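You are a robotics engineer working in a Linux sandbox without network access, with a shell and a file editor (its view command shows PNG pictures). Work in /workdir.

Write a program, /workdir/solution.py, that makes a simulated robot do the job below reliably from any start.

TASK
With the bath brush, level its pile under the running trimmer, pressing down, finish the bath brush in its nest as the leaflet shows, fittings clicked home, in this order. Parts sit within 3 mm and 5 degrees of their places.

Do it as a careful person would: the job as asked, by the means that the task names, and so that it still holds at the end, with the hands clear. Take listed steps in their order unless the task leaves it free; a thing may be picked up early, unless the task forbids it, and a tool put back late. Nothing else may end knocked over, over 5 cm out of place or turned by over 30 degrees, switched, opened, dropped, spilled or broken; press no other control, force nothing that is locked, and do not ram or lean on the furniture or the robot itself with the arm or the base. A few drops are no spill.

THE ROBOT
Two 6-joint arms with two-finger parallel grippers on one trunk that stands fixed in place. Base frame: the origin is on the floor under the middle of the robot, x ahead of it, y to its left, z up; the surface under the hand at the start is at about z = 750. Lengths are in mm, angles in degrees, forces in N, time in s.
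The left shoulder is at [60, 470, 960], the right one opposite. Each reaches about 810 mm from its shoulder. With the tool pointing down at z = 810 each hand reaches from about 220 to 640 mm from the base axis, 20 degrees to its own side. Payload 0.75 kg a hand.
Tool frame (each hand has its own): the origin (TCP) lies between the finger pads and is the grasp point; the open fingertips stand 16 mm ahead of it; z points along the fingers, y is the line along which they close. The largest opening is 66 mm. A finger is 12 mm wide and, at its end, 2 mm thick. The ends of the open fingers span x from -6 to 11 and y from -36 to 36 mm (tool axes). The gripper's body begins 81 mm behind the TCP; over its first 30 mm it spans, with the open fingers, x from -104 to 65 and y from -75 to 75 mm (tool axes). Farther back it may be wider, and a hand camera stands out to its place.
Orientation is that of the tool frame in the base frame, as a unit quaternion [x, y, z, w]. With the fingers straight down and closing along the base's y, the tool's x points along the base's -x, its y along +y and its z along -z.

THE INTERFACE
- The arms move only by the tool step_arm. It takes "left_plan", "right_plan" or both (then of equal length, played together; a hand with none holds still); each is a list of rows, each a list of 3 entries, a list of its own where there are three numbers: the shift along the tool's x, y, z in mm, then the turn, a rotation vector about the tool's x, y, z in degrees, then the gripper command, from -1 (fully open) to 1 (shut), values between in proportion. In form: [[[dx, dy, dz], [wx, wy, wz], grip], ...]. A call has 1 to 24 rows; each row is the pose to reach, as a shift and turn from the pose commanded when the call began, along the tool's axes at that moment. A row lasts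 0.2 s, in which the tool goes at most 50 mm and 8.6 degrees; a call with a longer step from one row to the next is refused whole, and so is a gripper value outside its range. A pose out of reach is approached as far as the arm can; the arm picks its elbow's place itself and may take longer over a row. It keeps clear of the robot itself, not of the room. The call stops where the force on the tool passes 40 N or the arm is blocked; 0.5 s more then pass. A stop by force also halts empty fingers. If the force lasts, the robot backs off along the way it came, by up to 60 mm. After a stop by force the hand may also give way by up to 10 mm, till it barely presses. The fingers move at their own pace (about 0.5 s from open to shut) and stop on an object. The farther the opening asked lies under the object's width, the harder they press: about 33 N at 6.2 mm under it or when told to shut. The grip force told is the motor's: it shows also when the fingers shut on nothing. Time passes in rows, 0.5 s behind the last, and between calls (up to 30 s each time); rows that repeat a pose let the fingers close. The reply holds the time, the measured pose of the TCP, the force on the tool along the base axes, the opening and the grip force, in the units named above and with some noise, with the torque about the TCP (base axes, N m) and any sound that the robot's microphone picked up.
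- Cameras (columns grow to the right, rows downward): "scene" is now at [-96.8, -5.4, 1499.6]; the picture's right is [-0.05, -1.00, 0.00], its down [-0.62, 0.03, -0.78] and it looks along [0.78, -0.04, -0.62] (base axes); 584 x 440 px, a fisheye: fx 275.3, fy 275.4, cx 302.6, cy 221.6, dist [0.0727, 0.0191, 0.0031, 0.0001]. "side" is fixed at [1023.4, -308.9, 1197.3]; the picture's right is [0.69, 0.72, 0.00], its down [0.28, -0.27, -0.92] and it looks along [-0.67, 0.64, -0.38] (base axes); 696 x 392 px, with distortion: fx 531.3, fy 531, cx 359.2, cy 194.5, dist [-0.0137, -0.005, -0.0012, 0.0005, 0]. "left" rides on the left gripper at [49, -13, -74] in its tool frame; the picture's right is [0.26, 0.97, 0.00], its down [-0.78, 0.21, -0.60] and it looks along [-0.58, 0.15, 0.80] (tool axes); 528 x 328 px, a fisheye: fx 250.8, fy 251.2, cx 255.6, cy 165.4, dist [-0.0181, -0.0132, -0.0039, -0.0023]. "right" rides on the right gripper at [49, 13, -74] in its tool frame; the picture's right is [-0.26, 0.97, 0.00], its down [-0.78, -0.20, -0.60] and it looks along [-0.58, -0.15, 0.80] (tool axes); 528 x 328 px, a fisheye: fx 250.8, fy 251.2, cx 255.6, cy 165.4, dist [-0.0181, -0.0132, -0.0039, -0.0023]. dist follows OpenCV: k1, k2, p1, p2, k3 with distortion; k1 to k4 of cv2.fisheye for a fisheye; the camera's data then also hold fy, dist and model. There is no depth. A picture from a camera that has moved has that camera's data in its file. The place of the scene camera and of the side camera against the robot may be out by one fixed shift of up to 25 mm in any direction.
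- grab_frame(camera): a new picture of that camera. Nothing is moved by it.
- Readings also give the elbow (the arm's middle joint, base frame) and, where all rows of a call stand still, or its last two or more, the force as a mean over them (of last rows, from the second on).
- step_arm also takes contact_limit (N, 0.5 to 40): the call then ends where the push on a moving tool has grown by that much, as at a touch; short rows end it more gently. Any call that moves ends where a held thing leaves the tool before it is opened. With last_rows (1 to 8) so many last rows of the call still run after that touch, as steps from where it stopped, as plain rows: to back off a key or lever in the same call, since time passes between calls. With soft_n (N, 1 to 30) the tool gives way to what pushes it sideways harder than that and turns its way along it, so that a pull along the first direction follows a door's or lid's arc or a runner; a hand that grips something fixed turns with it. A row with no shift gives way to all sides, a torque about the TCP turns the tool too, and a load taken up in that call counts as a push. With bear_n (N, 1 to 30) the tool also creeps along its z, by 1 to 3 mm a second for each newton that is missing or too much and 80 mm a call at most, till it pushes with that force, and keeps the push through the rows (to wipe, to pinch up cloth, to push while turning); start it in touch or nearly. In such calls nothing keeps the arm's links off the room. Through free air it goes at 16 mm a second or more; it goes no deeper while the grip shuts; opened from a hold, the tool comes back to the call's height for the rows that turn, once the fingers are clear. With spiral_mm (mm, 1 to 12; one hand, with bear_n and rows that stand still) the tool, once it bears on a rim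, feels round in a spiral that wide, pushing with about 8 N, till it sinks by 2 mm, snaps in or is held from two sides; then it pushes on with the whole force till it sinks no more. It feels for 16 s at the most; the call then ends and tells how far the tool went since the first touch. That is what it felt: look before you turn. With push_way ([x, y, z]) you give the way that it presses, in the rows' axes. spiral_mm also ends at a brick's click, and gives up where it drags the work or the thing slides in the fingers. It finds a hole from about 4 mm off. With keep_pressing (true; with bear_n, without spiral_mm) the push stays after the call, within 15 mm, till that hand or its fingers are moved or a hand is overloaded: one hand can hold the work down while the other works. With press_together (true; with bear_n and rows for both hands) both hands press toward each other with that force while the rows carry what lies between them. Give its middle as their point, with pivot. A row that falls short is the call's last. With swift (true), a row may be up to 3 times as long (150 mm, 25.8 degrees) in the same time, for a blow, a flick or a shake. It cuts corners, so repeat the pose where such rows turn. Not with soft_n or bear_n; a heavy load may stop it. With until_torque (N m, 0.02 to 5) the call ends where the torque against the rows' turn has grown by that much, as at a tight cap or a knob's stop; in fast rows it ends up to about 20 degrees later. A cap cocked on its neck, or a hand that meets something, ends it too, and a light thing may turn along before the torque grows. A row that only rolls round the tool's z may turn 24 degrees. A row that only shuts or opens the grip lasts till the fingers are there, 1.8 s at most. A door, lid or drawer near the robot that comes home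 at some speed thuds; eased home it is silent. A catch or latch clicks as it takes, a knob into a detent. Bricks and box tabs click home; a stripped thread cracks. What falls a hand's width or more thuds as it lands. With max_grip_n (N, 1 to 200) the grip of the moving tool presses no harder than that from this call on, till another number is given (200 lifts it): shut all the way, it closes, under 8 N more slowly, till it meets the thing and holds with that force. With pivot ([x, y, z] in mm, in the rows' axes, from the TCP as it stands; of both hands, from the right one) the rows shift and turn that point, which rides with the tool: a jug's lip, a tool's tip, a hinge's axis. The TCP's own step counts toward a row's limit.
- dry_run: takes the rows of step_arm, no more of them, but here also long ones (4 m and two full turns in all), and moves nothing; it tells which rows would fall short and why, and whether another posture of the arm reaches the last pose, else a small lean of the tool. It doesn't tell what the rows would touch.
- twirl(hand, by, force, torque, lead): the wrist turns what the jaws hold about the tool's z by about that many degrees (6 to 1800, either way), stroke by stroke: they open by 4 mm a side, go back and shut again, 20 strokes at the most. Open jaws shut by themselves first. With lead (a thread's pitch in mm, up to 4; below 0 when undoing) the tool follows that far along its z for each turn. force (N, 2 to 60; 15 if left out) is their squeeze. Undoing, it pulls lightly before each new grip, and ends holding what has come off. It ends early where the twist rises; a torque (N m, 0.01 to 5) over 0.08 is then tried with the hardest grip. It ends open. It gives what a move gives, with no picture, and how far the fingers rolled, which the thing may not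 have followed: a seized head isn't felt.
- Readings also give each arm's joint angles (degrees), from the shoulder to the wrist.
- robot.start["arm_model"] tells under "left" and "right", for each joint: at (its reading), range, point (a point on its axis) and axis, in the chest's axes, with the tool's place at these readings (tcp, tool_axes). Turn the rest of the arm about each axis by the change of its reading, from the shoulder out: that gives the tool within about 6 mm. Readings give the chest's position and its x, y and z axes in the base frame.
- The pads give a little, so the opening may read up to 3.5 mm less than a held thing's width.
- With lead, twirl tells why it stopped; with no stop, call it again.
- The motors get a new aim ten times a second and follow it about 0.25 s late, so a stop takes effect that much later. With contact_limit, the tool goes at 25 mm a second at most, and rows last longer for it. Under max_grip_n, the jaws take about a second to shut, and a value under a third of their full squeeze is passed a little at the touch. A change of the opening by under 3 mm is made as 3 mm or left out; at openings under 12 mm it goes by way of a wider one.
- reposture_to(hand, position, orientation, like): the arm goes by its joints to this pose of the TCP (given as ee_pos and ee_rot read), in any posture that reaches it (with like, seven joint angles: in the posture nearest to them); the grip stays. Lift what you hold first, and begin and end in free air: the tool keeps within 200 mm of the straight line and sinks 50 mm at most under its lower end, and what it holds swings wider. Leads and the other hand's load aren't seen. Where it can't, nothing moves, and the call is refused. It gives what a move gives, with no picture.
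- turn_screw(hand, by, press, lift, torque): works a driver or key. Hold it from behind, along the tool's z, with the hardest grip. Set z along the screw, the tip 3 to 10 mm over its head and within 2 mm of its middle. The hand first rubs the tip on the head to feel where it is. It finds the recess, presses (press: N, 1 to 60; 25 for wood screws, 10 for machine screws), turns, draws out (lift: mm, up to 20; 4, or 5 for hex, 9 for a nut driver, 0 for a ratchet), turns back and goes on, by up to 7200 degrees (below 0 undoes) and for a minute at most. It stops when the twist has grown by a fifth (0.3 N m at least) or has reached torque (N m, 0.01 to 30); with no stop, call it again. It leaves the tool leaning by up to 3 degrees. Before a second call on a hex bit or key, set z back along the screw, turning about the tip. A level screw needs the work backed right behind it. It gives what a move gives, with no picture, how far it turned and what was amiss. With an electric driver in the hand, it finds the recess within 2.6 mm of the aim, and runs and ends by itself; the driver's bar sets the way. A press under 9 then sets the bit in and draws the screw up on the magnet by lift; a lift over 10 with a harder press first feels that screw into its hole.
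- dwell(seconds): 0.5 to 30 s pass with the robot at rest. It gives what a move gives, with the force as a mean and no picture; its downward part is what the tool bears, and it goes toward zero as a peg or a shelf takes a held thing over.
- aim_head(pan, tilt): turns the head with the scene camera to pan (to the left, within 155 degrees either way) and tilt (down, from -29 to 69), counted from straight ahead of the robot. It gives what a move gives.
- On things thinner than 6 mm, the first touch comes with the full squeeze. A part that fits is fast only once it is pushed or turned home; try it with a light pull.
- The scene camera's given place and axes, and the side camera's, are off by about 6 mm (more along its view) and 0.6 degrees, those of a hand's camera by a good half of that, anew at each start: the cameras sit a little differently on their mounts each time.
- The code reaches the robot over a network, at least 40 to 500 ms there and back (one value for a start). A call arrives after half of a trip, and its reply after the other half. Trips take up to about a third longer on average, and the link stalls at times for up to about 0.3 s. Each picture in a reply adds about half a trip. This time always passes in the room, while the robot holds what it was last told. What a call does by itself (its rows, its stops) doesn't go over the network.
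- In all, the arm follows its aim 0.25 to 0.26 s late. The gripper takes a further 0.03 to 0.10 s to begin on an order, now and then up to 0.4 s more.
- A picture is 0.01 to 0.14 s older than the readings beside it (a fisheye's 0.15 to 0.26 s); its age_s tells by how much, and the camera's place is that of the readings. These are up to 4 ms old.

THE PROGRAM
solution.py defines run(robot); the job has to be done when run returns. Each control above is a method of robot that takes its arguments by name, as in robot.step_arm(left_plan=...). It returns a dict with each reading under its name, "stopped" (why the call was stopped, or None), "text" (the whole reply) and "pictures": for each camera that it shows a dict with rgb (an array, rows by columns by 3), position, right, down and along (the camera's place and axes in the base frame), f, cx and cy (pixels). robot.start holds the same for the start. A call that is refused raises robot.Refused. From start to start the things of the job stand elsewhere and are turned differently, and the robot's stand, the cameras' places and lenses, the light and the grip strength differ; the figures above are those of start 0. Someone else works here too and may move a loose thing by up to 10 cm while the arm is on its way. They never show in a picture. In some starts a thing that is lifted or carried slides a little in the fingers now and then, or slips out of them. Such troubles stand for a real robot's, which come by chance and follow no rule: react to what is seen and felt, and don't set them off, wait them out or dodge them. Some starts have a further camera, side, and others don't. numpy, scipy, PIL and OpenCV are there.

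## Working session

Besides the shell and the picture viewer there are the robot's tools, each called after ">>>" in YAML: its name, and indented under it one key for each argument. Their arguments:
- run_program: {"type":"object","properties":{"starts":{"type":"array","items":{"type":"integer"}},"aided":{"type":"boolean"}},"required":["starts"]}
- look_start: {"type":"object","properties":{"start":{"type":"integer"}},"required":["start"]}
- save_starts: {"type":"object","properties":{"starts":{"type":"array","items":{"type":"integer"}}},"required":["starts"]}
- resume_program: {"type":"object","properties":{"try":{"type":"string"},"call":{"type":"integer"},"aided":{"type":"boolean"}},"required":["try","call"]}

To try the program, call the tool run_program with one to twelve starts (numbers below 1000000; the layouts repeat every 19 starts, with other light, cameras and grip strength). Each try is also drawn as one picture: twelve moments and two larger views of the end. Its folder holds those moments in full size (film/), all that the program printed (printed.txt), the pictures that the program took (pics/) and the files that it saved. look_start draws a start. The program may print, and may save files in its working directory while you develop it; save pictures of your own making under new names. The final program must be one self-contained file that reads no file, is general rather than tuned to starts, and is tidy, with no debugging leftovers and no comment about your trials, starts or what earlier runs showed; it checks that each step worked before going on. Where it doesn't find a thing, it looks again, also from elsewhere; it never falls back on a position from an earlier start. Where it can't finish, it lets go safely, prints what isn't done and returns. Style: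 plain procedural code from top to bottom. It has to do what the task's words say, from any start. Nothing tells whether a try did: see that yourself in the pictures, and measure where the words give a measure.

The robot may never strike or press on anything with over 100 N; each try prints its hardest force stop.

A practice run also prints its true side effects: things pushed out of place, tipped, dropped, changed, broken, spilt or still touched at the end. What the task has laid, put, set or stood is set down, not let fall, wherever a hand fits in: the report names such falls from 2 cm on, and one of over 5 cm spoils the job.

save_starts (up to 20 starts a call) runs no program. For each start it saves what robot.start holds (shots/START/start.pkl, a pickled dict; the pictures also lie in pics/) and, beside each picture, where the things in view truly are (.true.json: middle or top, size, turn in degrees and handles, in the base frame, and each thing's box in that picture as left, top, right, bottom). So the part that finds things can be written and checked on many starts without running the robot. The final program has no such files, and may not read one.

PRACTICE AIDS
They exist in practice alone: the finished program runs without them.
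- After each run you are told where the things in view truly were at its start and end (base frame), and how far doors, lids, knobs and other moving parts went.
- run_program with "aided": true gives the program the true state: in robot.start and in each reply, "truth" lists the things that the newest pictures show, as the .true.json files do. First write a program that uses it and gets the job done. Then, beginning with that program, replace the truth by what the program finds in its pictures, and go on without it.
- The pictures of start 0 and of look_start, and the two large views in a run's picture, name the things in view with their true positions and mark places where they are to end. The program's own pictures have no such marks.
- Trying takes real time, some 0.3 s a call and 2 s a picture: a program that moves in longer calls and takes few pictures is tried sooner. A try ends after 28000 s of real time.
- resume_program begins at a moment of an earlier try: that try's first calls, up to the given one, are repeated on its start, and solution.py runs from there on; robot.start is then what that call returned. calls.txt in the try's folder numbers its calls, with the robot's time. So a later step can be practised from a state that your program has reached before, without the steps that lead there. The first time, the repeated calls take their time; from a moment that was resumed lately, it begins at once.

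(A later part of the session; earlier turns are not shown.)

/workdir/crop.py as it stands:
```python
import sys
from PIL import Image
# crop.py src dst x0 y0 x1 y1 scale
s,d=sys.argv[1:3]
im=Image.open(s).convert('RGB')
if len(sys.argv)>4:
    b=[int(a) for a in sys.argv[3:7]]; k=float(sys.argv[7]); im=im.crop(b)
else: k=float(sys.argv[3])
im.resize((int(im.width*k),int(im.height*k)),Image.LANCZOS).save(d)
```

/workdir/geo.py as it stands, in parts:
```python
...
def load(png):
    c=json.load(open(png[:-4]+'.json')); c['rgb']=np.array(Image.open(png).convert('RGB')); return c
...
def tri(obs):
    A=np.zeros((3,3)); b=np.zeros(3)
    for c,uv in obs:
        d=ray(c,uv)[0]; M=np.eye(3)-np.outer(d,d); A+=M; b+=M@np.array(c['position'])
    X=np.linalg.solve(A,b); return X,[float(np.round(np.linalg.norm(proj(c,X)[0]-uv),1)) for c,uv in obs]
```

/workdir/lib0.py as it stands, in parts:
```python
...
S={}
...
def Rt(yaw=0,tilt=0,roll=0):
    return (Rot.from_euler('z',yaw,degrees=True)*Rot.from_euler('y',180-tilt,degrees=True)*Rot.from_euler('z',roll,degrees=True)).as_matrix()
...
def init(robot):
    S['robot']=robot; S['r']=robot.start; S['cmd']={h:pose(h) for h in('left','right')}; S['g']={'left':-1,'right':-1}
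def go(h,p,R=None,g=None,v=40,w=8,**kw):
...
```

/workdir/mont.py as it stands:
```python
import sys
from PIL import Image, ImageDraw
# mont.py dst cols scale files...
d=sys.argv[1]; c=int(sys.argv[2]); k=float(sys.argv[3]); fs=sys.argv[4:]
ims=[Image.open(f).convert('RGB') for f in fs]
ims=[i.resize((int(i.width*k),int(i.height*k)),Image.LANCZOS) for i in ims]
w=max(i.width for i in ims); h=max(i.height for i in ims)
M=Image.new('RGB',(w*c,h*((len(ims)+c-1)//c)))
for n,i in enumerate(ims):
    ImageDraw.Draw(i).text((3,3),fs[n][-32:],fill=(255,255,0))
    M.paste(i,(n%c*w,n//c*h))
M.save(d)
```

View /workdir/v/a.png

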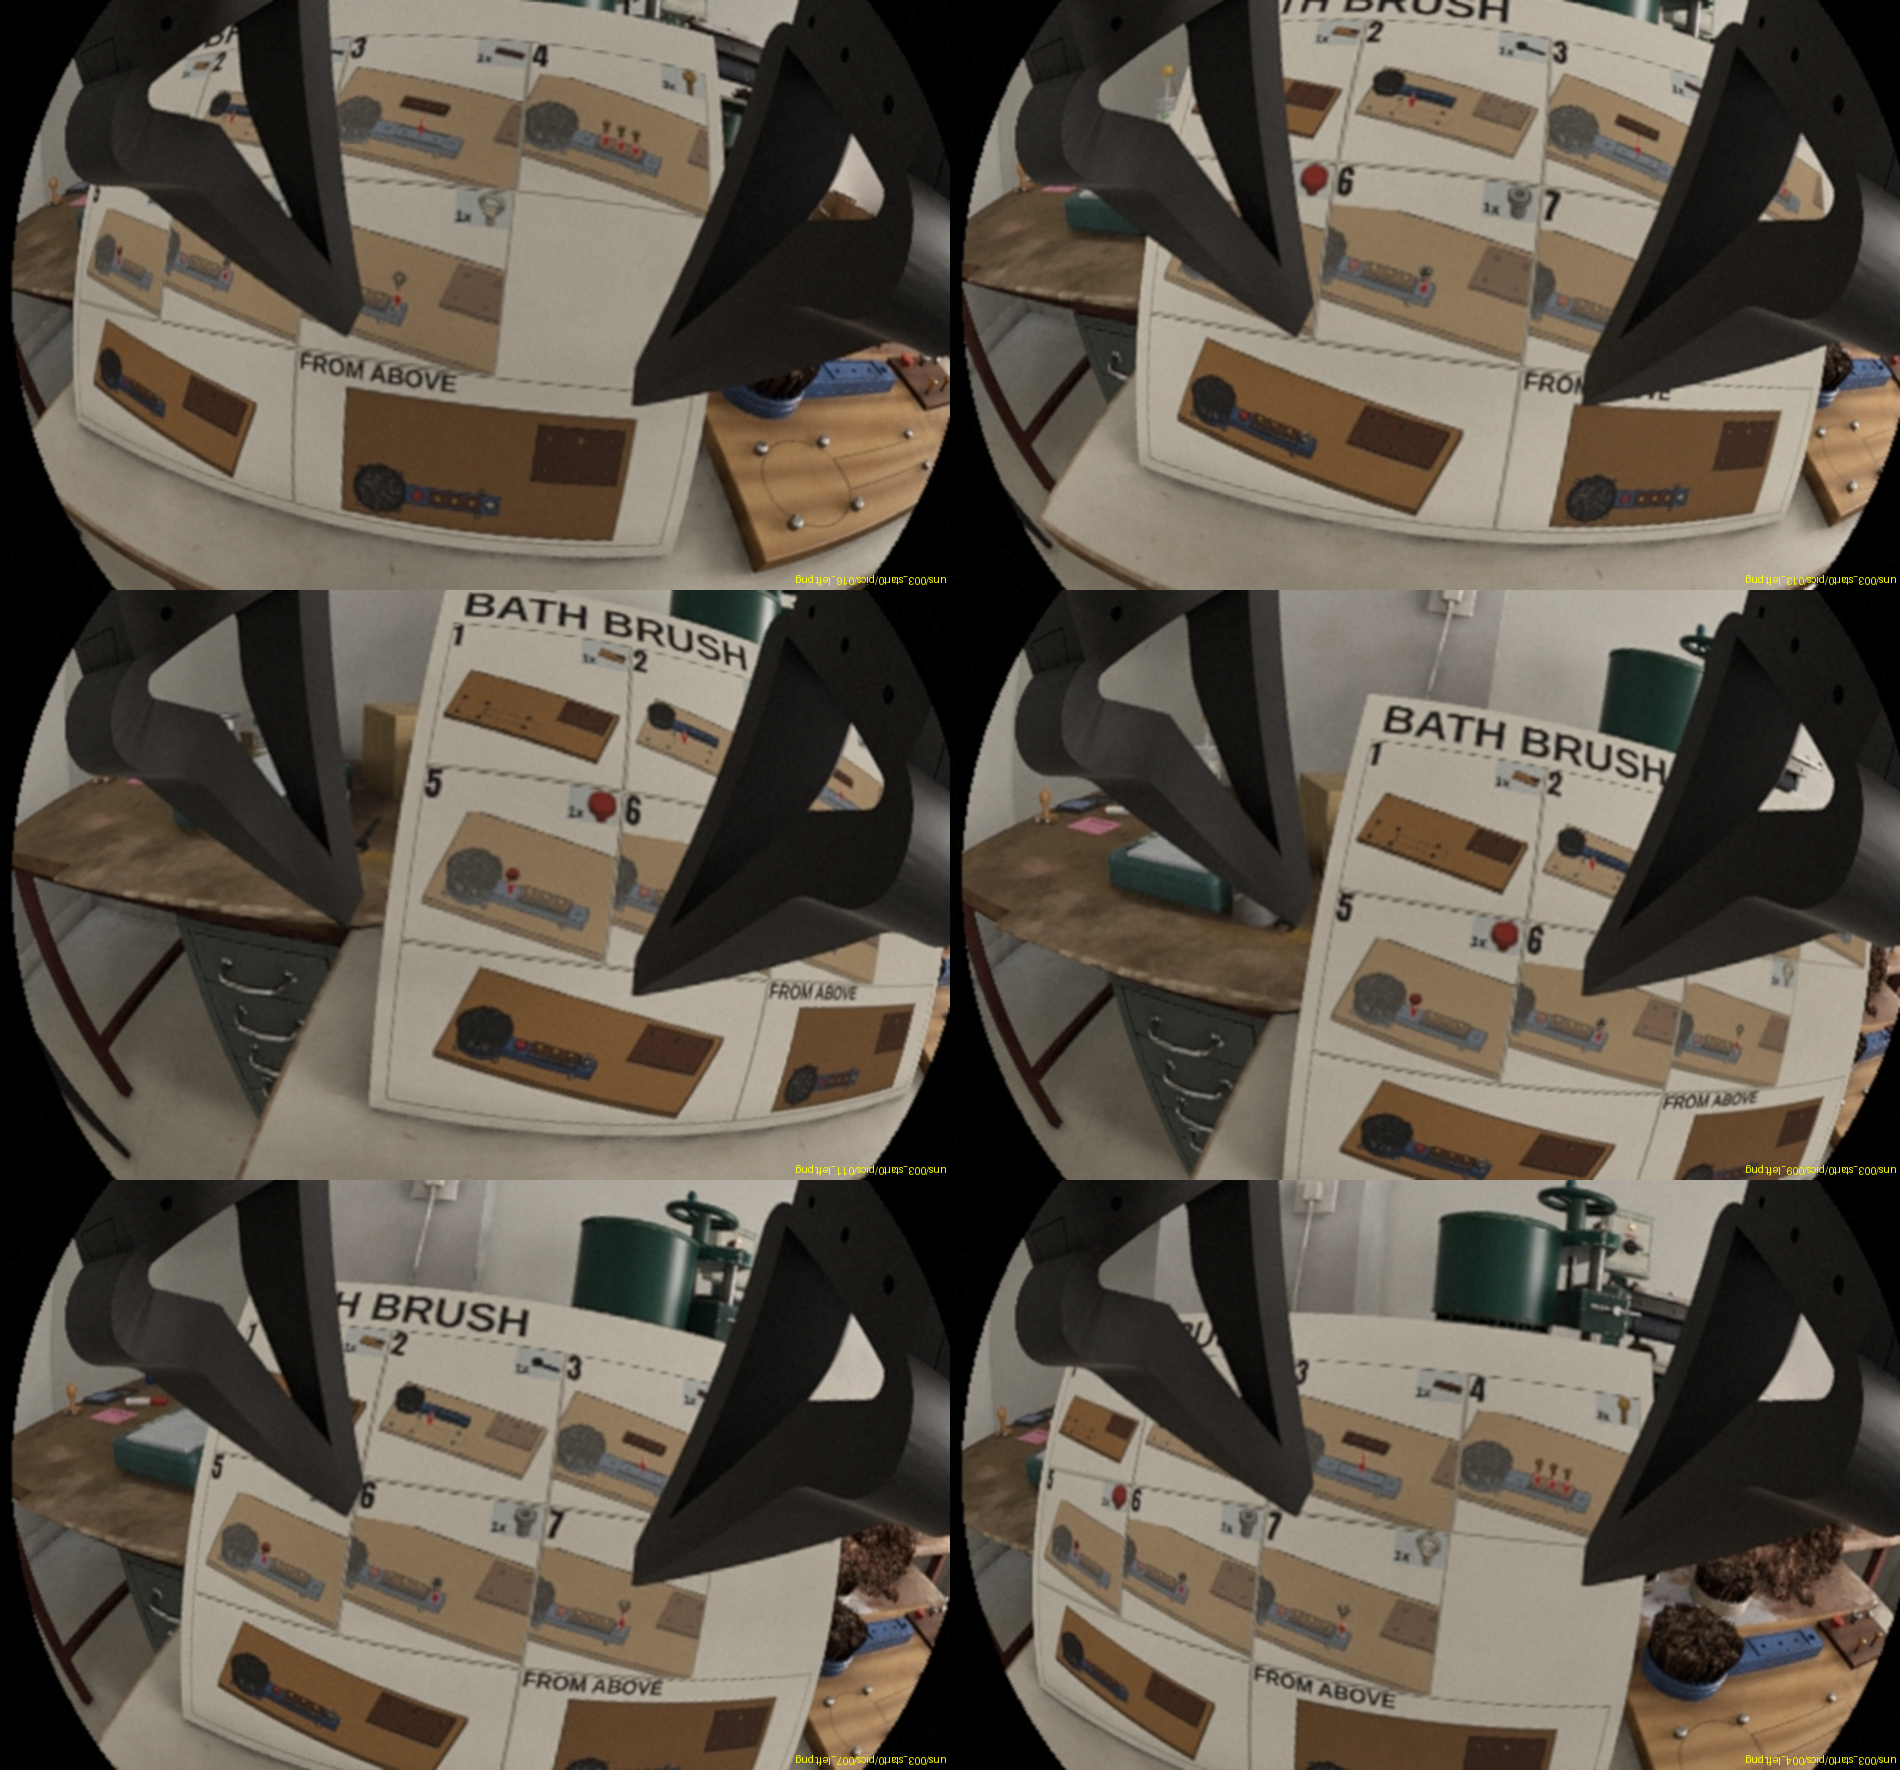

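View /workdir/v/b.png

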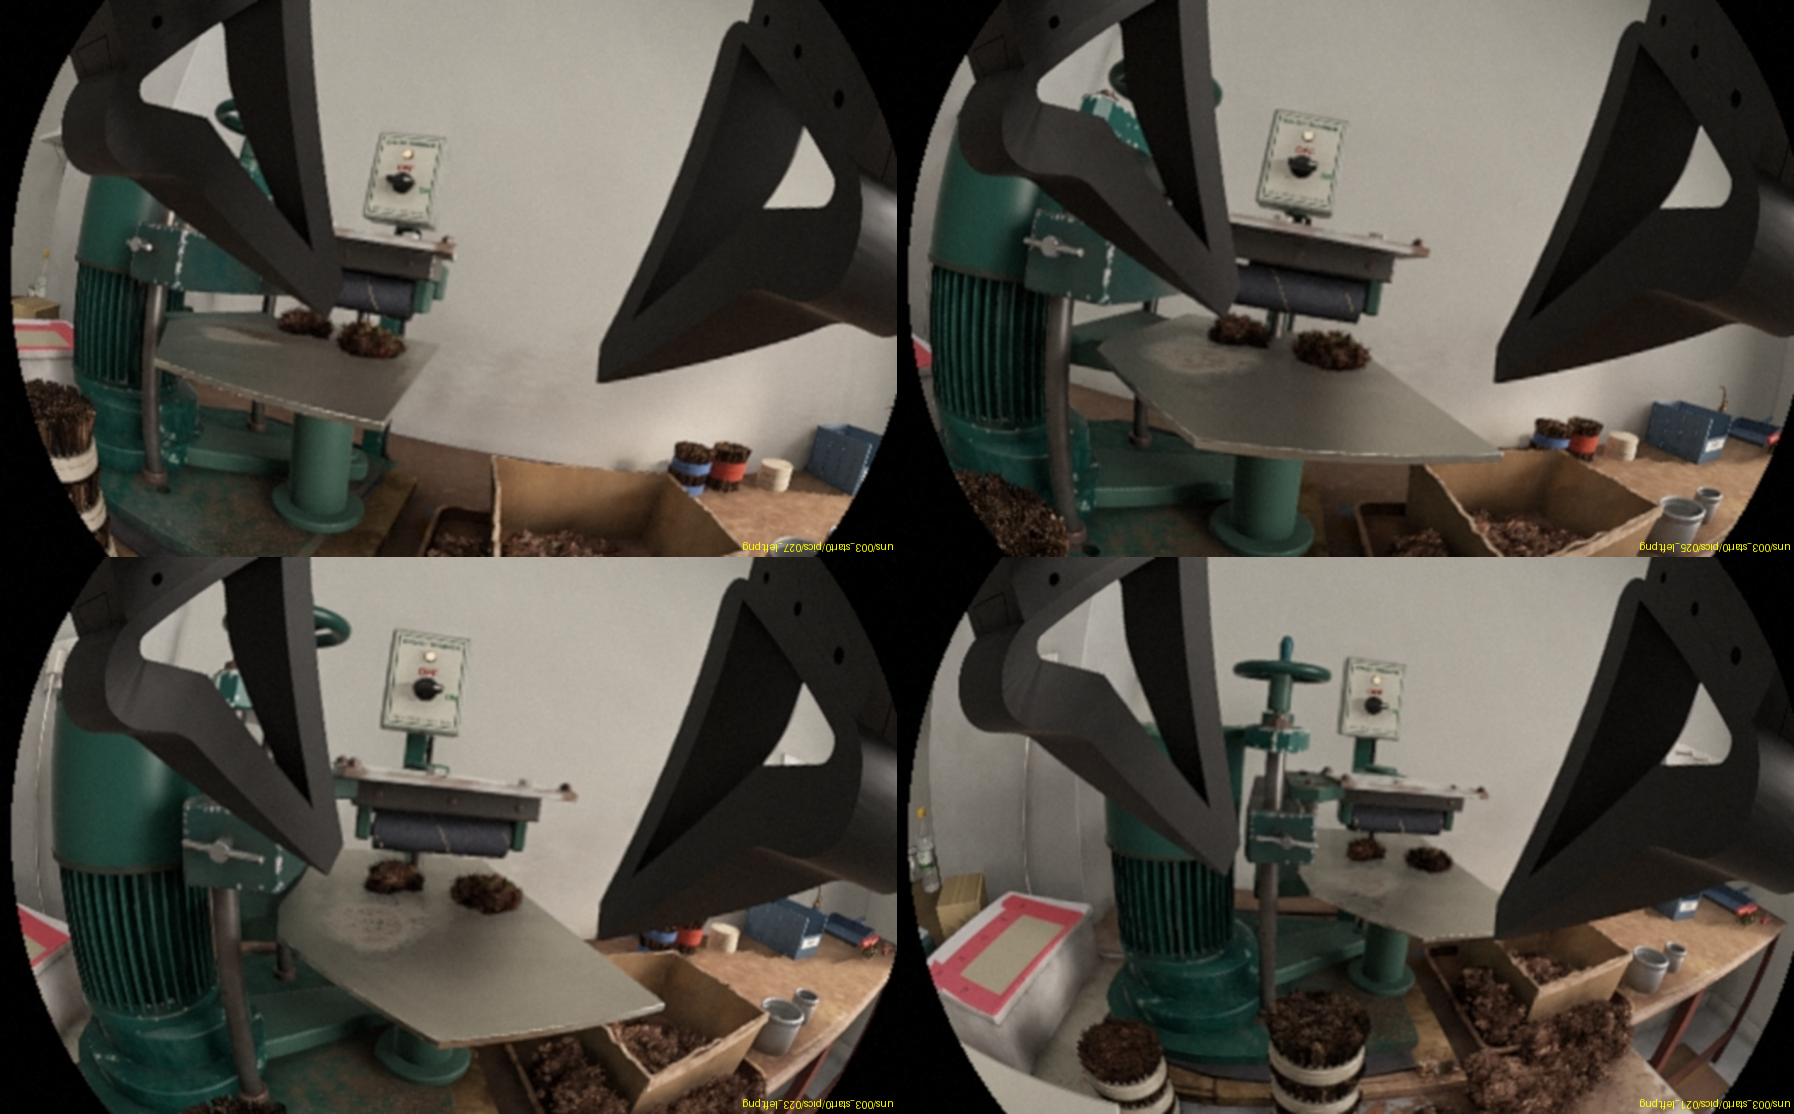

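```bash
cd /workdir && python3 - <<'E'
import ast
for l in open('runs/003_start0/printed.txt'):
    if l.startswith("[{'name'"):
        for t in ast.literal_eval(l)[9:]: print(t)
from geo import *
P='runs/003_start0/pics/'
C={n:load(P+f'0{n}_left.png') for n in(21,23,25,27)}
sc=load('shots/0/pics/000_scene.png'); sd=load('shots/0/pics/000_side.png')
W,H=1794,1114
def m(x,y):
    x=W-1-x;y=H-1-y; n=[21,23,25,27][int(y//557)*2+int(x//897)]
    return C[n],np.array([(x%897+.5)/1.699-.5,(y%557+.5)/1.698-.5])
pts={'A':[(385,419),(1500,453),(664,1005)],'B':[(156,362),(1193,438),(438,1042),(1422,937)],'clumpR':[(372,340),(1331,350),(486,892),(1429,859)],'clumpL':[(305,322),(1237,330),(395,877),(1366,850)],
'drumR':[(412,302),(1360,304),(510,840),(1442,824)],'drumL':[(374,832),(1352,820)],'lamp':[(408,154),(1308,135),(431,656),(1374,679)],'clamp':[(138,243),(1048,245),(222,851),(1282,841)],'C':[(1098,346),(277,932),(1298,875)],'boltR':[(450,243),(1417,243),(565,788),(1482,790)]}
for k,v in pts.items(): print(k,tri([m(*p) for p in v]))
E
python3 crop.py shots/2/pics/000_side.png v/c1.png 380 60 696 330 3; python3 crop.py shots/5/pics/000_side.png v/c2.png 450 0 660 180 4.5;python3 crop.py shots/4/pics/000_side.png v/c3.png 380 0 696 270 3; python3 crop.py shots/16/pics/000_side.png v/c4.png 486 0 696 180 4.5; python3 mont.py v/a.png 2 0.9 v/c[1-4].png
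```

```text
{'name': 'rough brush', 'centre': [646.0, 331.0, 911.0], 'size': [84.0, 84.0, 46.0], 'yaw': 60.0, 'tilt': 0, 'foot_top_z': [888.0, 934.0]}
{'name': 'clamp screw', 'centre': [772.0, 363.0, 1052.0], 'handles': [[763.0, 361.0, 1052.0]], 'moves': 'turns', 'axis': [-0.98, -0.2, 0.0], 'pivot': [763.0, 361.0, 1052.0], 'now': 180.0, 'shut_open': [0.0, 180.0]}
{'name': 'rough brush', 'centre': [644.0, 330.0, 865.0], 'size': [84.0, 84.0, 46.0], 'yaw': 10.0, 'tilt': 0, 'foot_top_z': [842.0, 888.0]}
{'name': 'dark fibre wad', 'centre': [885.0, 164.0, 1001.0], 'corners': [[901.0, 192.0, 998.0], [874.0, 187.0, 999.0], [867.0, 142.0, 998.0], [905.0, 141.0, 1003.0]], 'top_z': 1021.0}
{'name': 'rough brush', 'centre': [642.0, 329.0, 819.0], 'size': [84.0, 84.0, 46.0], 'yaw': -40.0, 'tilt': 0, 'foot_top_z': [796.0, 842.0]}
{'name': 'rough brush', 'centre': [598.0, 205.0, 773.0], 'size': [84.0, 84.0, 46.0], 'yaw': 0.0, 'tilt': 0, 'foot_top_z': [750.0, 796.0]}
{'name': 'fibre wad', 'centre': [713.0, 181.0, 779.0], 'corners': [[725.0, 175.0, 782.0], [721.0, 190.0, 778.0], [702.0, 189.0, 776.0], [709.0, 169.0, 782.0]], 'top_z': 787.0}
A (array([707.01,  98.15, 991.56]), [9.0, 5.7, 8.1])
B (array([682.01, 236.37, 987.6 ]), [12.2, 9.7, 7.1, 5.2])
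clumpR (array([881.14, 173.2 , 998.88]), [8.0, 5.9, 3.6, 4.2])
clumpL (array([899.1 , 255.95, 995.27]), [7.8, 6.0, 4.3, 3.8])
drumR (array([ 916.61,  151.94, 1040.67]), [8.8, 6.2, 4.6, 4.4])
drumL (array([ 902.17,  277.4 , 1040.15]), [0.8, 0.5])
lamp (array([1094.8 ,  252.01, 1237.97]), [6.3, 3.0, 3.0, 3.4])
clamp (array([ 754.27,  367.13, 1041.09]), [7.1, 5.5, 6.8, 4.0])
C (array([795.51, 341.28, 985.83]), [7.0, 6.6, 6.3])
boltR (array([ 884.26,  119.9 , 1102.4 ]), [9.7, 5.8, 3.6, 5.2])
```

View /workdir/v/a.png

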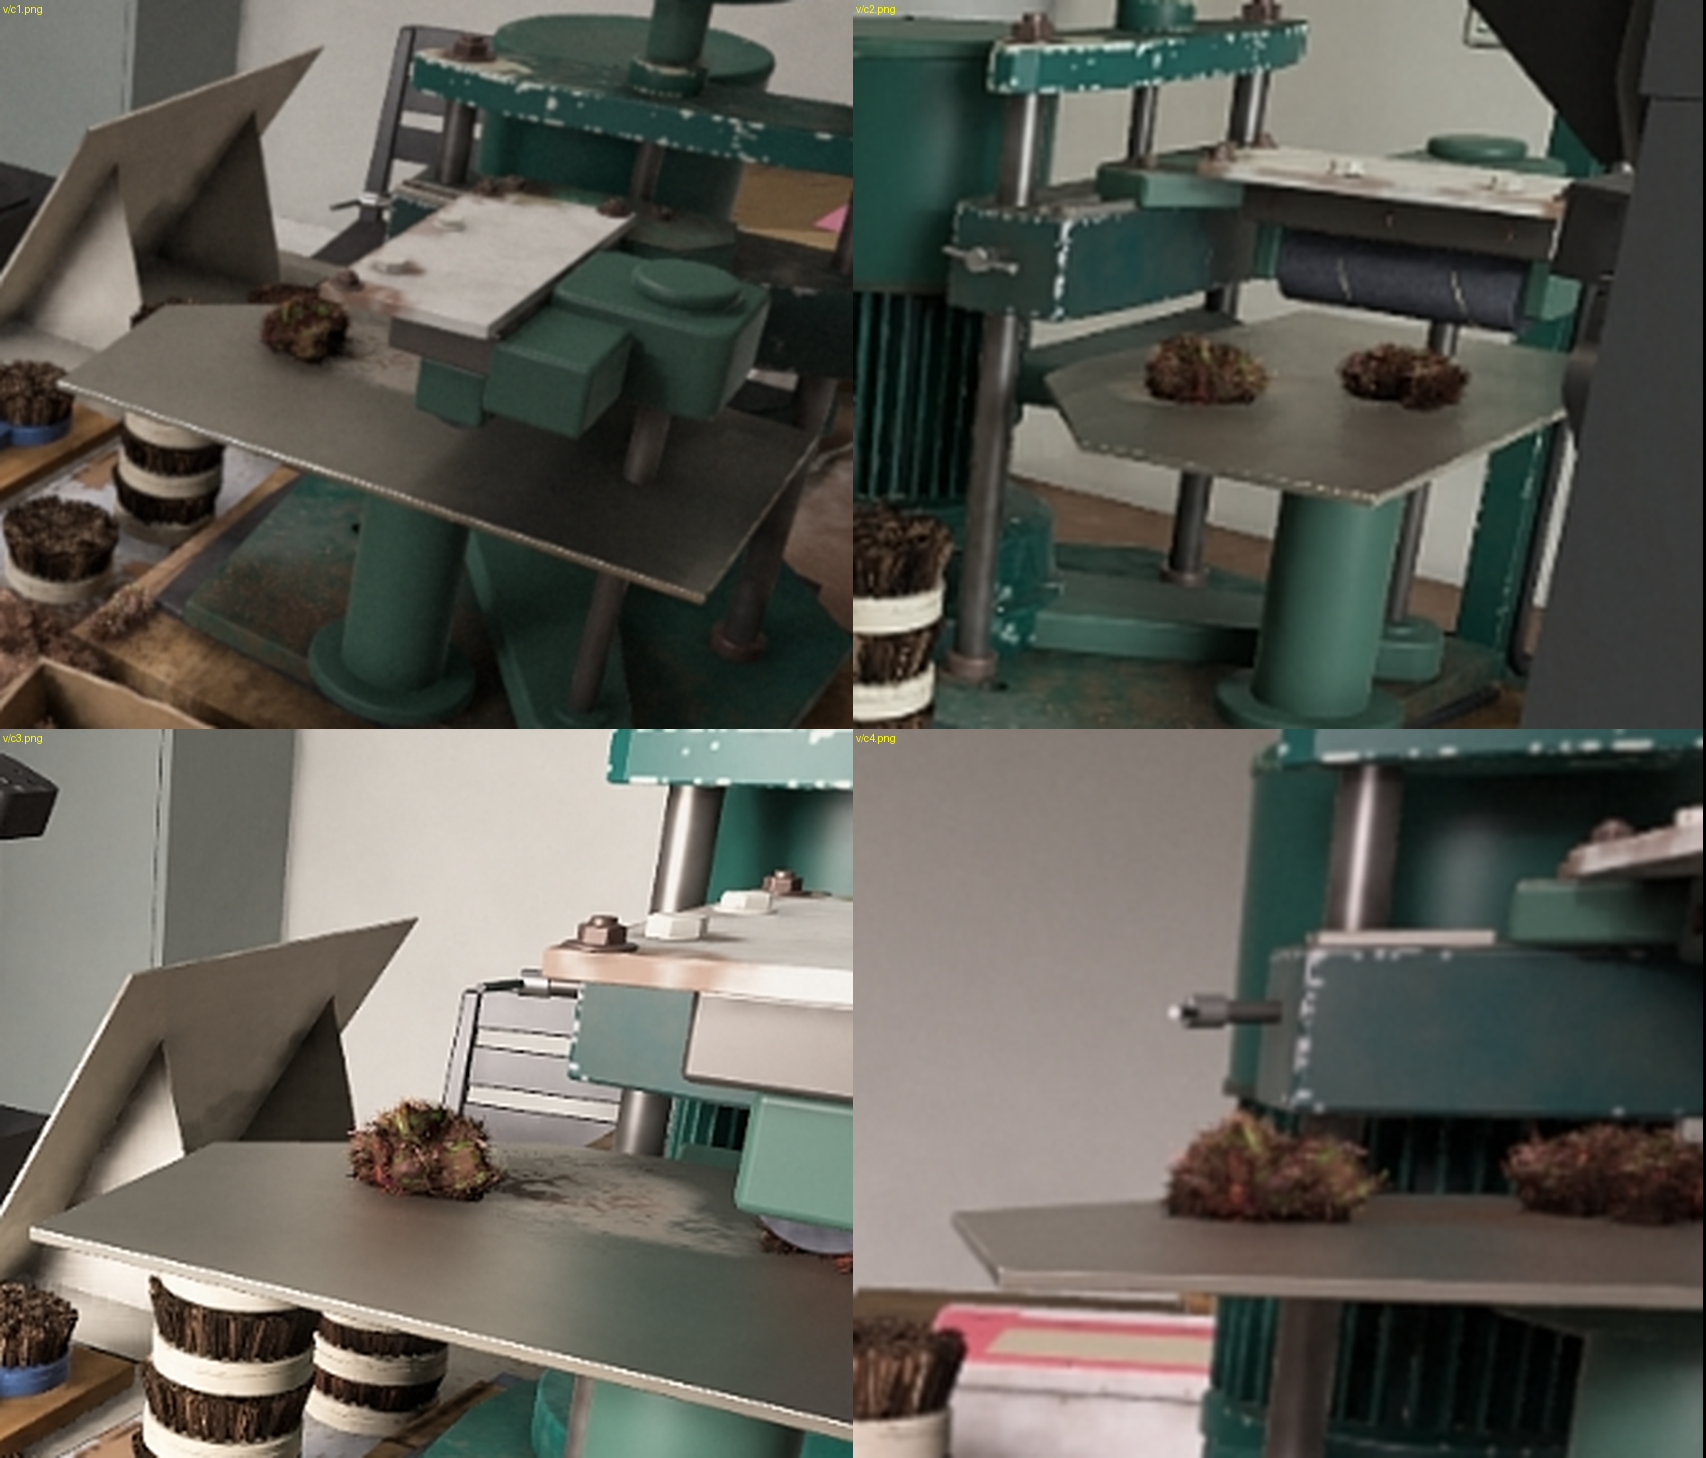

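```bash
cd /workdir && cat lib0.py > solution.py; cat >> solution.py <<'E'
def run(robot):
    init(robot)
    B=[t for t in robot.start['truth'] if t['name']=='work board'][0]
    Rb=Rot.from_euler('z',B['yaw'],degrees=True).as_matrix(); o=np.array(B['centre'][:2]+[766.])
    def snap(h,b,R,g=None):
        go(h,o+Rb@np.array(b,float),R,g); S['r']=robot.dwell(seconds=0.5); robot.grab_frame(camera=h)
    go('right',[300,-330,1050],Rt(30,0))
    snap('left',[-100,20,200],Rt(0,-15))
    snap('left',[-150,0,110],Rt(0,0))
    snap('left',[-50,-10,90],Rt(0,0))
    snap('left',[-45,70,70],Rt(0,0))
    snap('left',[-80,55,50],Rt(0,0))
    snap('left',[0,55,45],Rt(0,0))
    snap('left',[-20,55,50],Rt(-60,20))
    snap('left',[120,45,90],Rt(-60,20))
    snap('left',[90,40,60],Rt(-60,25))
    snap('left',[130,-55,50],Rt(-90,20))
    snap('left',[0,-55,70],Rt(-60,25))
    snap('left',[0,-55,70],Rt(-60,25),1)
    snap('left',[0,-55,70],Rt(-60,25),0.3)
    go('left',[300,330,1100],Rt(-30,0),-1)
    snap('right',[100,20,200],Rt(0,-15))
    snap('right',[145,70,90],Rt(0,0))
    snap('right',[145,-45,50],Rt(0,0))
    snap('right',[145,10,52],Rt(0,25))
    snap('right',[190,70,58],Rt(0,35))
    snap('right',[120,70,55],Rt(0,35))
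    snap('right',[190,70,58],Rt(70,40))
    snap('right',[130,60,60],Rt(60,25))
    snap('right',[10,53,55],Rt(60,25))
    snap('right',[-40,-55,70],Rt(60,25))
    snap('right',[-40,-55,70],Rt(60,25),1)
    snap('right',[-40,-55,70],Rt(60,25),0.3)
    go('right',[300,-330,1050],Rt(30,0),-1)
    robot.aim_head(pan=15,tilt=45); robot.grab_frame(camera='scene')
    print(' '*3000)
E
```

```text
(no output)
```

>>> run_program:
  starts: [9]
  aided: true

```text
start 9: the program ran to its end; ended at 83 s after 80 calls; force stops 1, the hardest at 40 N; side effects: none; picture: runs/004_start9/film.png
truly, at the start (base frame, mm): bath brush middle [371.0, 226.0, 789.0], turned -91.0 degrees; work board middle [318.0, 139.0, 762.0], turned -91.0 degrees; wooden grip middle [261.0, -5.0, 771.0], turned -91.0 degrees; brass rivet middle [332.0, 44.0, 780.0], turned -91.0 degrees; brass rivet middle [331.0, -6.0, 780.0], turned -91.0 degrees; brass rivet middle [330.0, -56.0, 780.0], turned -91.0 degrees; red thumb pad middle [387.0, 43.0, 776.0], turned -91.0 degrees; steel eyelet middle [386.0, -7.0, 777.0], turned -91.0 degrees; white hanging loop middle [385.0, -57.0, 784.0], turned -91.0 degrees; rough brush middle [546.0, 281.0, 911.0], turned 60.0 degrees; rough brush middle [544.0, 280.0, 865.0], turned 10.0 degrees; rough brush middle [542.0, 279.0, 819.0], turned -40.0 degrees; fibre wad middle [483.0, -12.0, 754.0]; matted fibre clump middle [531.0, -39.0, 757.0], turned -90.0 degrees; fibre wad middle [493.0, 37.0, 754.0]; fibre wad middle [543.0, -86.0, 756.0]
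truly, at the end (base frame, mm): bath brush middle [371.0, 226.0, 789.0], turned -91.0 degrees; work board middle [318.0, 139.0, 762.0], turned -91.0 degrees; wooden grip middle [261.0, -5.0, 771.0], turned -91.0 degrees; brass rivet middle [332.0, 44.0, 780.0], turned -91.0 degrees; brass rivet middle [331.0, -6.0, 780.0], turned -91.0 degrees; brass rivet middle [330.0, -56.0, 780.0], turned -91.0 degrees; red thumb pad middle [387.0, 43.0, 776.0], turned -91.0 degrees; steel eyelet middle [386.0, -7.0, 777.0], turned -91.0 degrees; white hanging loop middle [385.0, -57.0, 784.0], turned -91.0 degrees; rough brush middle [546.0, 281.0, 911.0], turned 60.0 degrees; rough brush middle [544.0, 280.0, 865.0], turned 10.0 degrees; trimmed brush middle [536.0, 466.0, 869.0], turned 21.0 degrees; rough brush middle [542.0, 279.0, 819.0], turned -40.0 degrees; clamp screw middle [672.0, 313.0, 1052.0], turned to 180.0 degrees (shut 0.0, open 180.0); trimmed brush middle [535.0, 465.0, 835.0], turned -16.0 degrees; bath brush leaflet middle [285.0, 614.0, 883.0], turned -91.0 degrees
truly, parts that move: clamp screw turns from 0 (shut) to 180 (open) degrees: 180 at the start, 180 to 180 on the way, 180 at the end
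```

```bash
cd /workdir && cut -c1-250 runs/004_start9/printed.txt | grep -v "^left_\|^right_\|^chest\|^head" | grep -n -i -A3 -B1 "stop\|force\|short"; ls runs/004_start9/pics/*.png | xargs -n1 basename | tr '\n' ' '; python3 mont.py v/a.png 4 0.9 $(ls runs/004_start9/pics/*_left.png | tail -n +2) $(ls runs/004_start9/pics/*_right.png | tail -n +2 | head -11)
```

```text
24- right t 67.0 p [437.4 105.4 863.1] p-cmd [ 66.6 -22.7  42.1] rot-cmd [  2.4  -1.5 -19.3] F [-17.1, -29.1, 9.8] w 65.9 q [59.1, 66.9, 0.0, 19.9, -8.8, 66.8, 19.9] 
25: right t 70.0 p [433.6 110.3 921.3] p-cmd [169.9 -69.7  85.3] rot-cmd [  5.7  -2.6 -19.4] F [-2.8, -5.1, 0.3] w 65.9 q [59.6, 63.4, 0.0, 16.7, -8.8, 70.1, 20.2] stopped in row 2 (right hand): the force on the tool passed its limit at 40 N (the readin
26-clock: 70.0
27:right hand out of reach, approached as far as the arm can: row 1 (row 1: joint 2 at its end (1 is at the shoulder); short by 21.0 mm and 0.0 degrees)
28-right joints allow a turn about the tool's z of: [150.0, -190.0]
29:stops so far: 1, the hardest at 40 N
30:stopped in row 2 (right hand): the force on the tool passed its limit at 40 N (the readings are from after the stop); the commanded pose is now the measured one
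31- right t 73.3 p [265.3 179.1 839.4] p-cmd [ 1.6 -0.9  3.4] rot-cmd [ 0.4 -0.2 -0.1] F [-1.1, -2.1, 1.4] w 0.0 q [74.2, 65.6, 0.0, 26.3, -6.8, 63.6, 16.0] 
32- right t 75.9 p [266.1 177.1 835.5] p-cmd [ 2.4 -2.9 -0.5] rot-cmd [-0.3 -0.5 -0. ] F [-3.2, -9.9, 1.8] w 23.0 q [74.2, 65.6, 0.0, 26.9, -7.2, 63.5, 16.0] 
33- right t 81.1 p [ 301.2 -331.4 1046.2] p-cmd [ 1.2 -1.4 -3.8] rot-cmd [ 0.4  0.3 -0.2] F [2.5, 1.2, -0.4] w 65.9 q [29.5, -15.1, 0.0, 108.8, 0.5, 86.5, -0.4] 
000_left.png 000_right.png 000_scene.png 000_side.png 004_left.png 008_left.png 011_left.png 015_left.png 018_left.png 022_left.png 025_left.png 029_left.png 033_left.png 036_left.png 040_left.png 043_left.png 047_left.png 052_right.png 055_right.png 059_right.png 062_right.png 066_right.png 069_right.png 073_right.png 076_right.png 080_right.png 083_right.png 087_right.png 090_right.png 094_scene.png 
```

View /workdir/v/a.png

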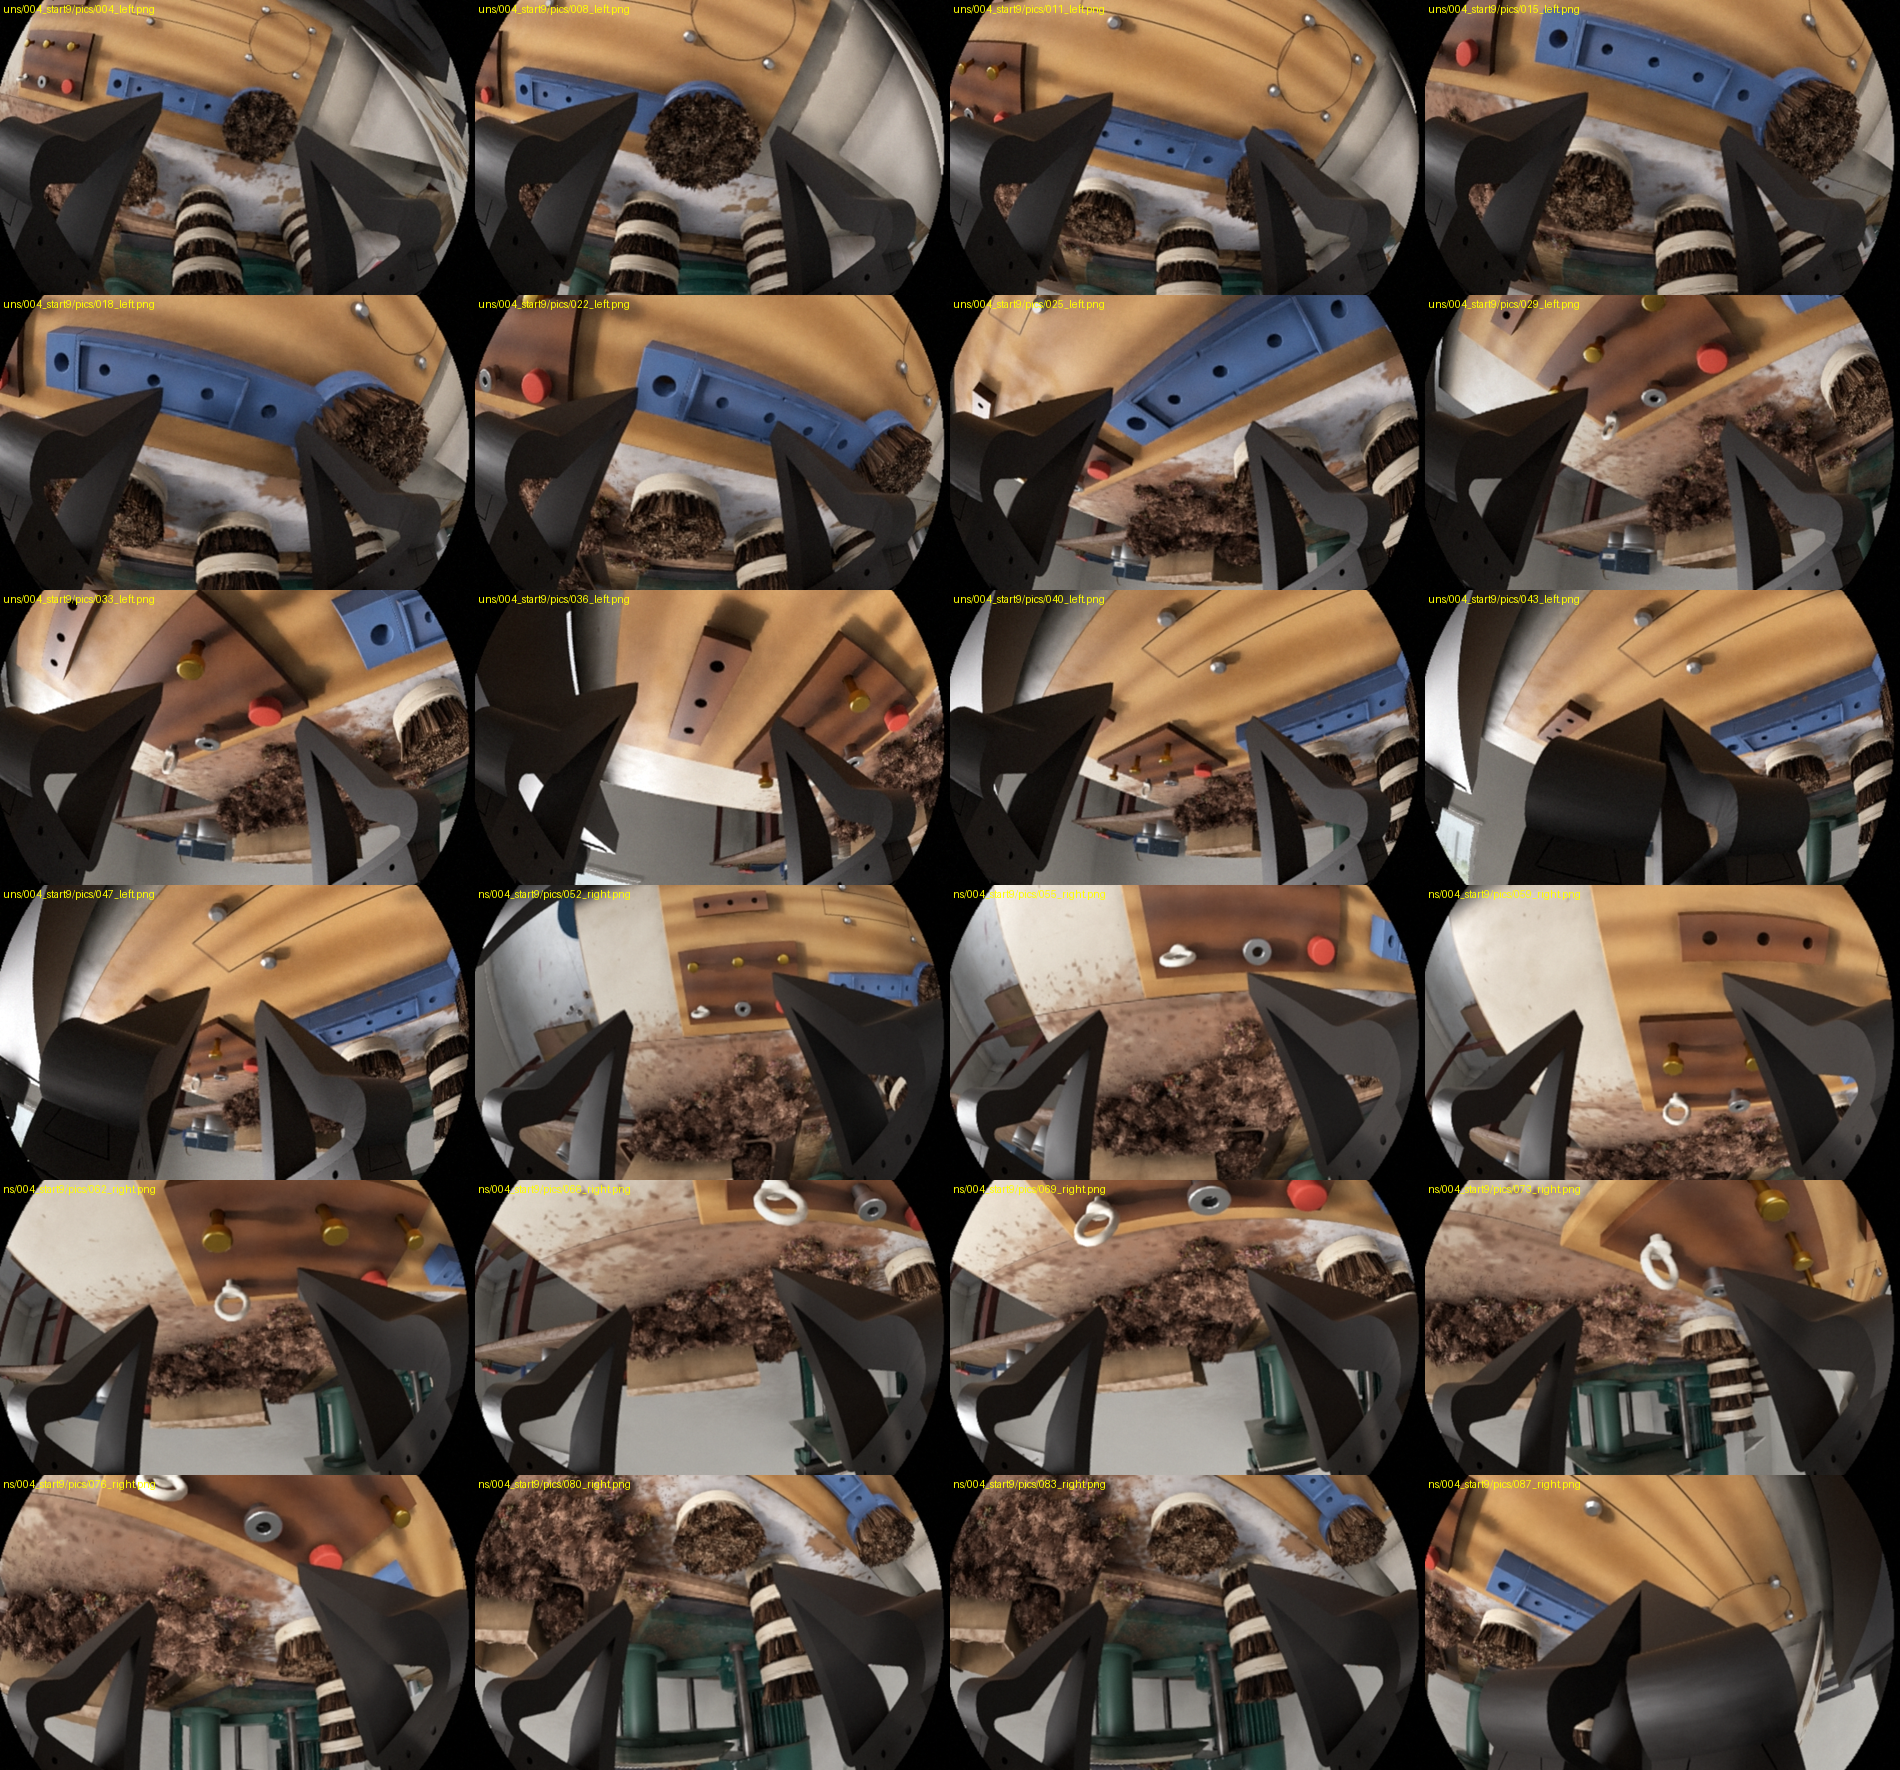

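```bash
cd /workdir && sed -n 17,24p runs/004_start9/printed.txt | cut -c1-200; head -c 600 runs/004_start9/calls.txt; python3 crop.py runs/004_start9/pics/018_left.png v/c1.png 30 20 500 230 3.4; python3 crop.py runs/004_start9/pics/022_left.png v/c2.png 0 20 470 230 3.4; python3 crop.py runs/004_start9/pics/062_right.png v/c3.png 190 0 450 170 3.1; python3 crop.py runs/004_start9/pics/073_right.png v/c4.png 200 0 460 170 3.1;python3 mont.py v/c5.png 2 1 v/c3.png v/c4.png;  python3 mont.py v/a.png 1 0.8 v/c1.png v/c2.png v/c5.png
```

```text
 right t 46.6 p [385.8 -44.  857.1] p-cmd [  0.3 -36.8   1.1] rot-cmd [-0.2 -0.6  3.2] F [8.6, 11.7, -2.2] w 65.9 q [52.8, 42.7, 0.0, 63.4, -0.6, 73.7, 49.7] 
 right t 49.5 p [274.5 -50.6 817.9] p-cmd [  4.  -45.4   1.9] rot-cmd [-0.1 -1.3  3.8] F [4.3, 9.2, -3.0] w 65.9 q [63.4, 33.5, 0.0, 88.6, -1.4, 57.4, 60.3] 
 right t 52.6 p [330.9 -48.5 823.4] p-cmd [  5.4 -42.3   5.4] rot-cmd [ 0.4 -1.7  3. ] F [2.4, 6.6, -1.2] w 65.9 q [66.4, 32.7, 0.0, 93.7, -33.7, 45.9, 85.6] 
 right t 55.1 p [388.5 -89.2 828.6] p-cmd [  3.8 -37.    4.6] rot-cmd [ 0.  -1.3  3. ] F [4.2, 8.1, -3.8] w 65.9 q [60.7, 30.7, 0.0, 100.5, -51.4, 39.7, 95.7] 
 right t 57.6 p [385.5 -21.7 833.9] p-cmd [ -0.4 -39.5  12.9] rot-cmd [ 0.6 -1.9  3.3] F [-4.3, -8.7, 1.2] w 65.9 q [64.9, 38.7, 0.0, 84.3, -45.7, 47.2, 90.9] 
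 right t 61.3 p [386.4 -63.9 827.8] p-cmd [  1.7 -11.7   3.8] rot-cmd [ -0.7  -0.6 -18.9] F [3.4, 7.3, -5.5] w 65.9 q [51.6, 26.8, 0.0, 110.0, -15.8, 3.7, 15.6] 
 right t 64.0 p [397.9 -10.8 836.6] p-cmd [ 22.2 -18.8  10.6] rot-cmd [ -0.1  -0.2 -18.5] F [-4.9, -7.3, 1.0] w 65.9 q [55.8, 36.7, 0.0, 82.7, -10.5, 36.8, 21.5] 
 right t 67.0 p [437.4 105.4 863.1] p-cmd [ 66.6 -22.7  42.1] rot-cmd [  2.4  -1.5 -19.3] F [-17.1, -29.1, 9.8] w 65.9 q [59.1, 66.9, 0.0, 19.9, -8.8, 66.8, 19.9] 
1 2.0 s step_arm
2 3.3 s step_arm
3 4.5 s dwell
4 4.7 s grab_frame
5 6.0 s step_arm
6 7.2 s dwell
7 7.3 s grab_frame
8 8.7 s step_arm
9 9.9 s dwell
10 10.1 s grab_frame
11 11.4 s step_arm
12 12.6 s dwell
13 12.8 s grab_frame
14 13.9 s step_arm
15 15.1 s dwell
16 15.3 s grab_frame
17 16.6 s step_arm
18 17.8 s dwell
19 18.0 s grab_frame
20 20.4 s step_arm
21 21.5 s dwell
22 21.7 s grab_frame
23 23.3 s step_arm
24 24.4 s dwell
25 24.6 s grab_frame
26 25.8 s step_arm
27 26.9 s dwell
28 27.1 s grab_frame
29 28.8 s step_arm
30 29.9 s dwell
31 30.1 s grab_frame
32 31.7 s step_arm
33 32.9 s dwell
34 3
```

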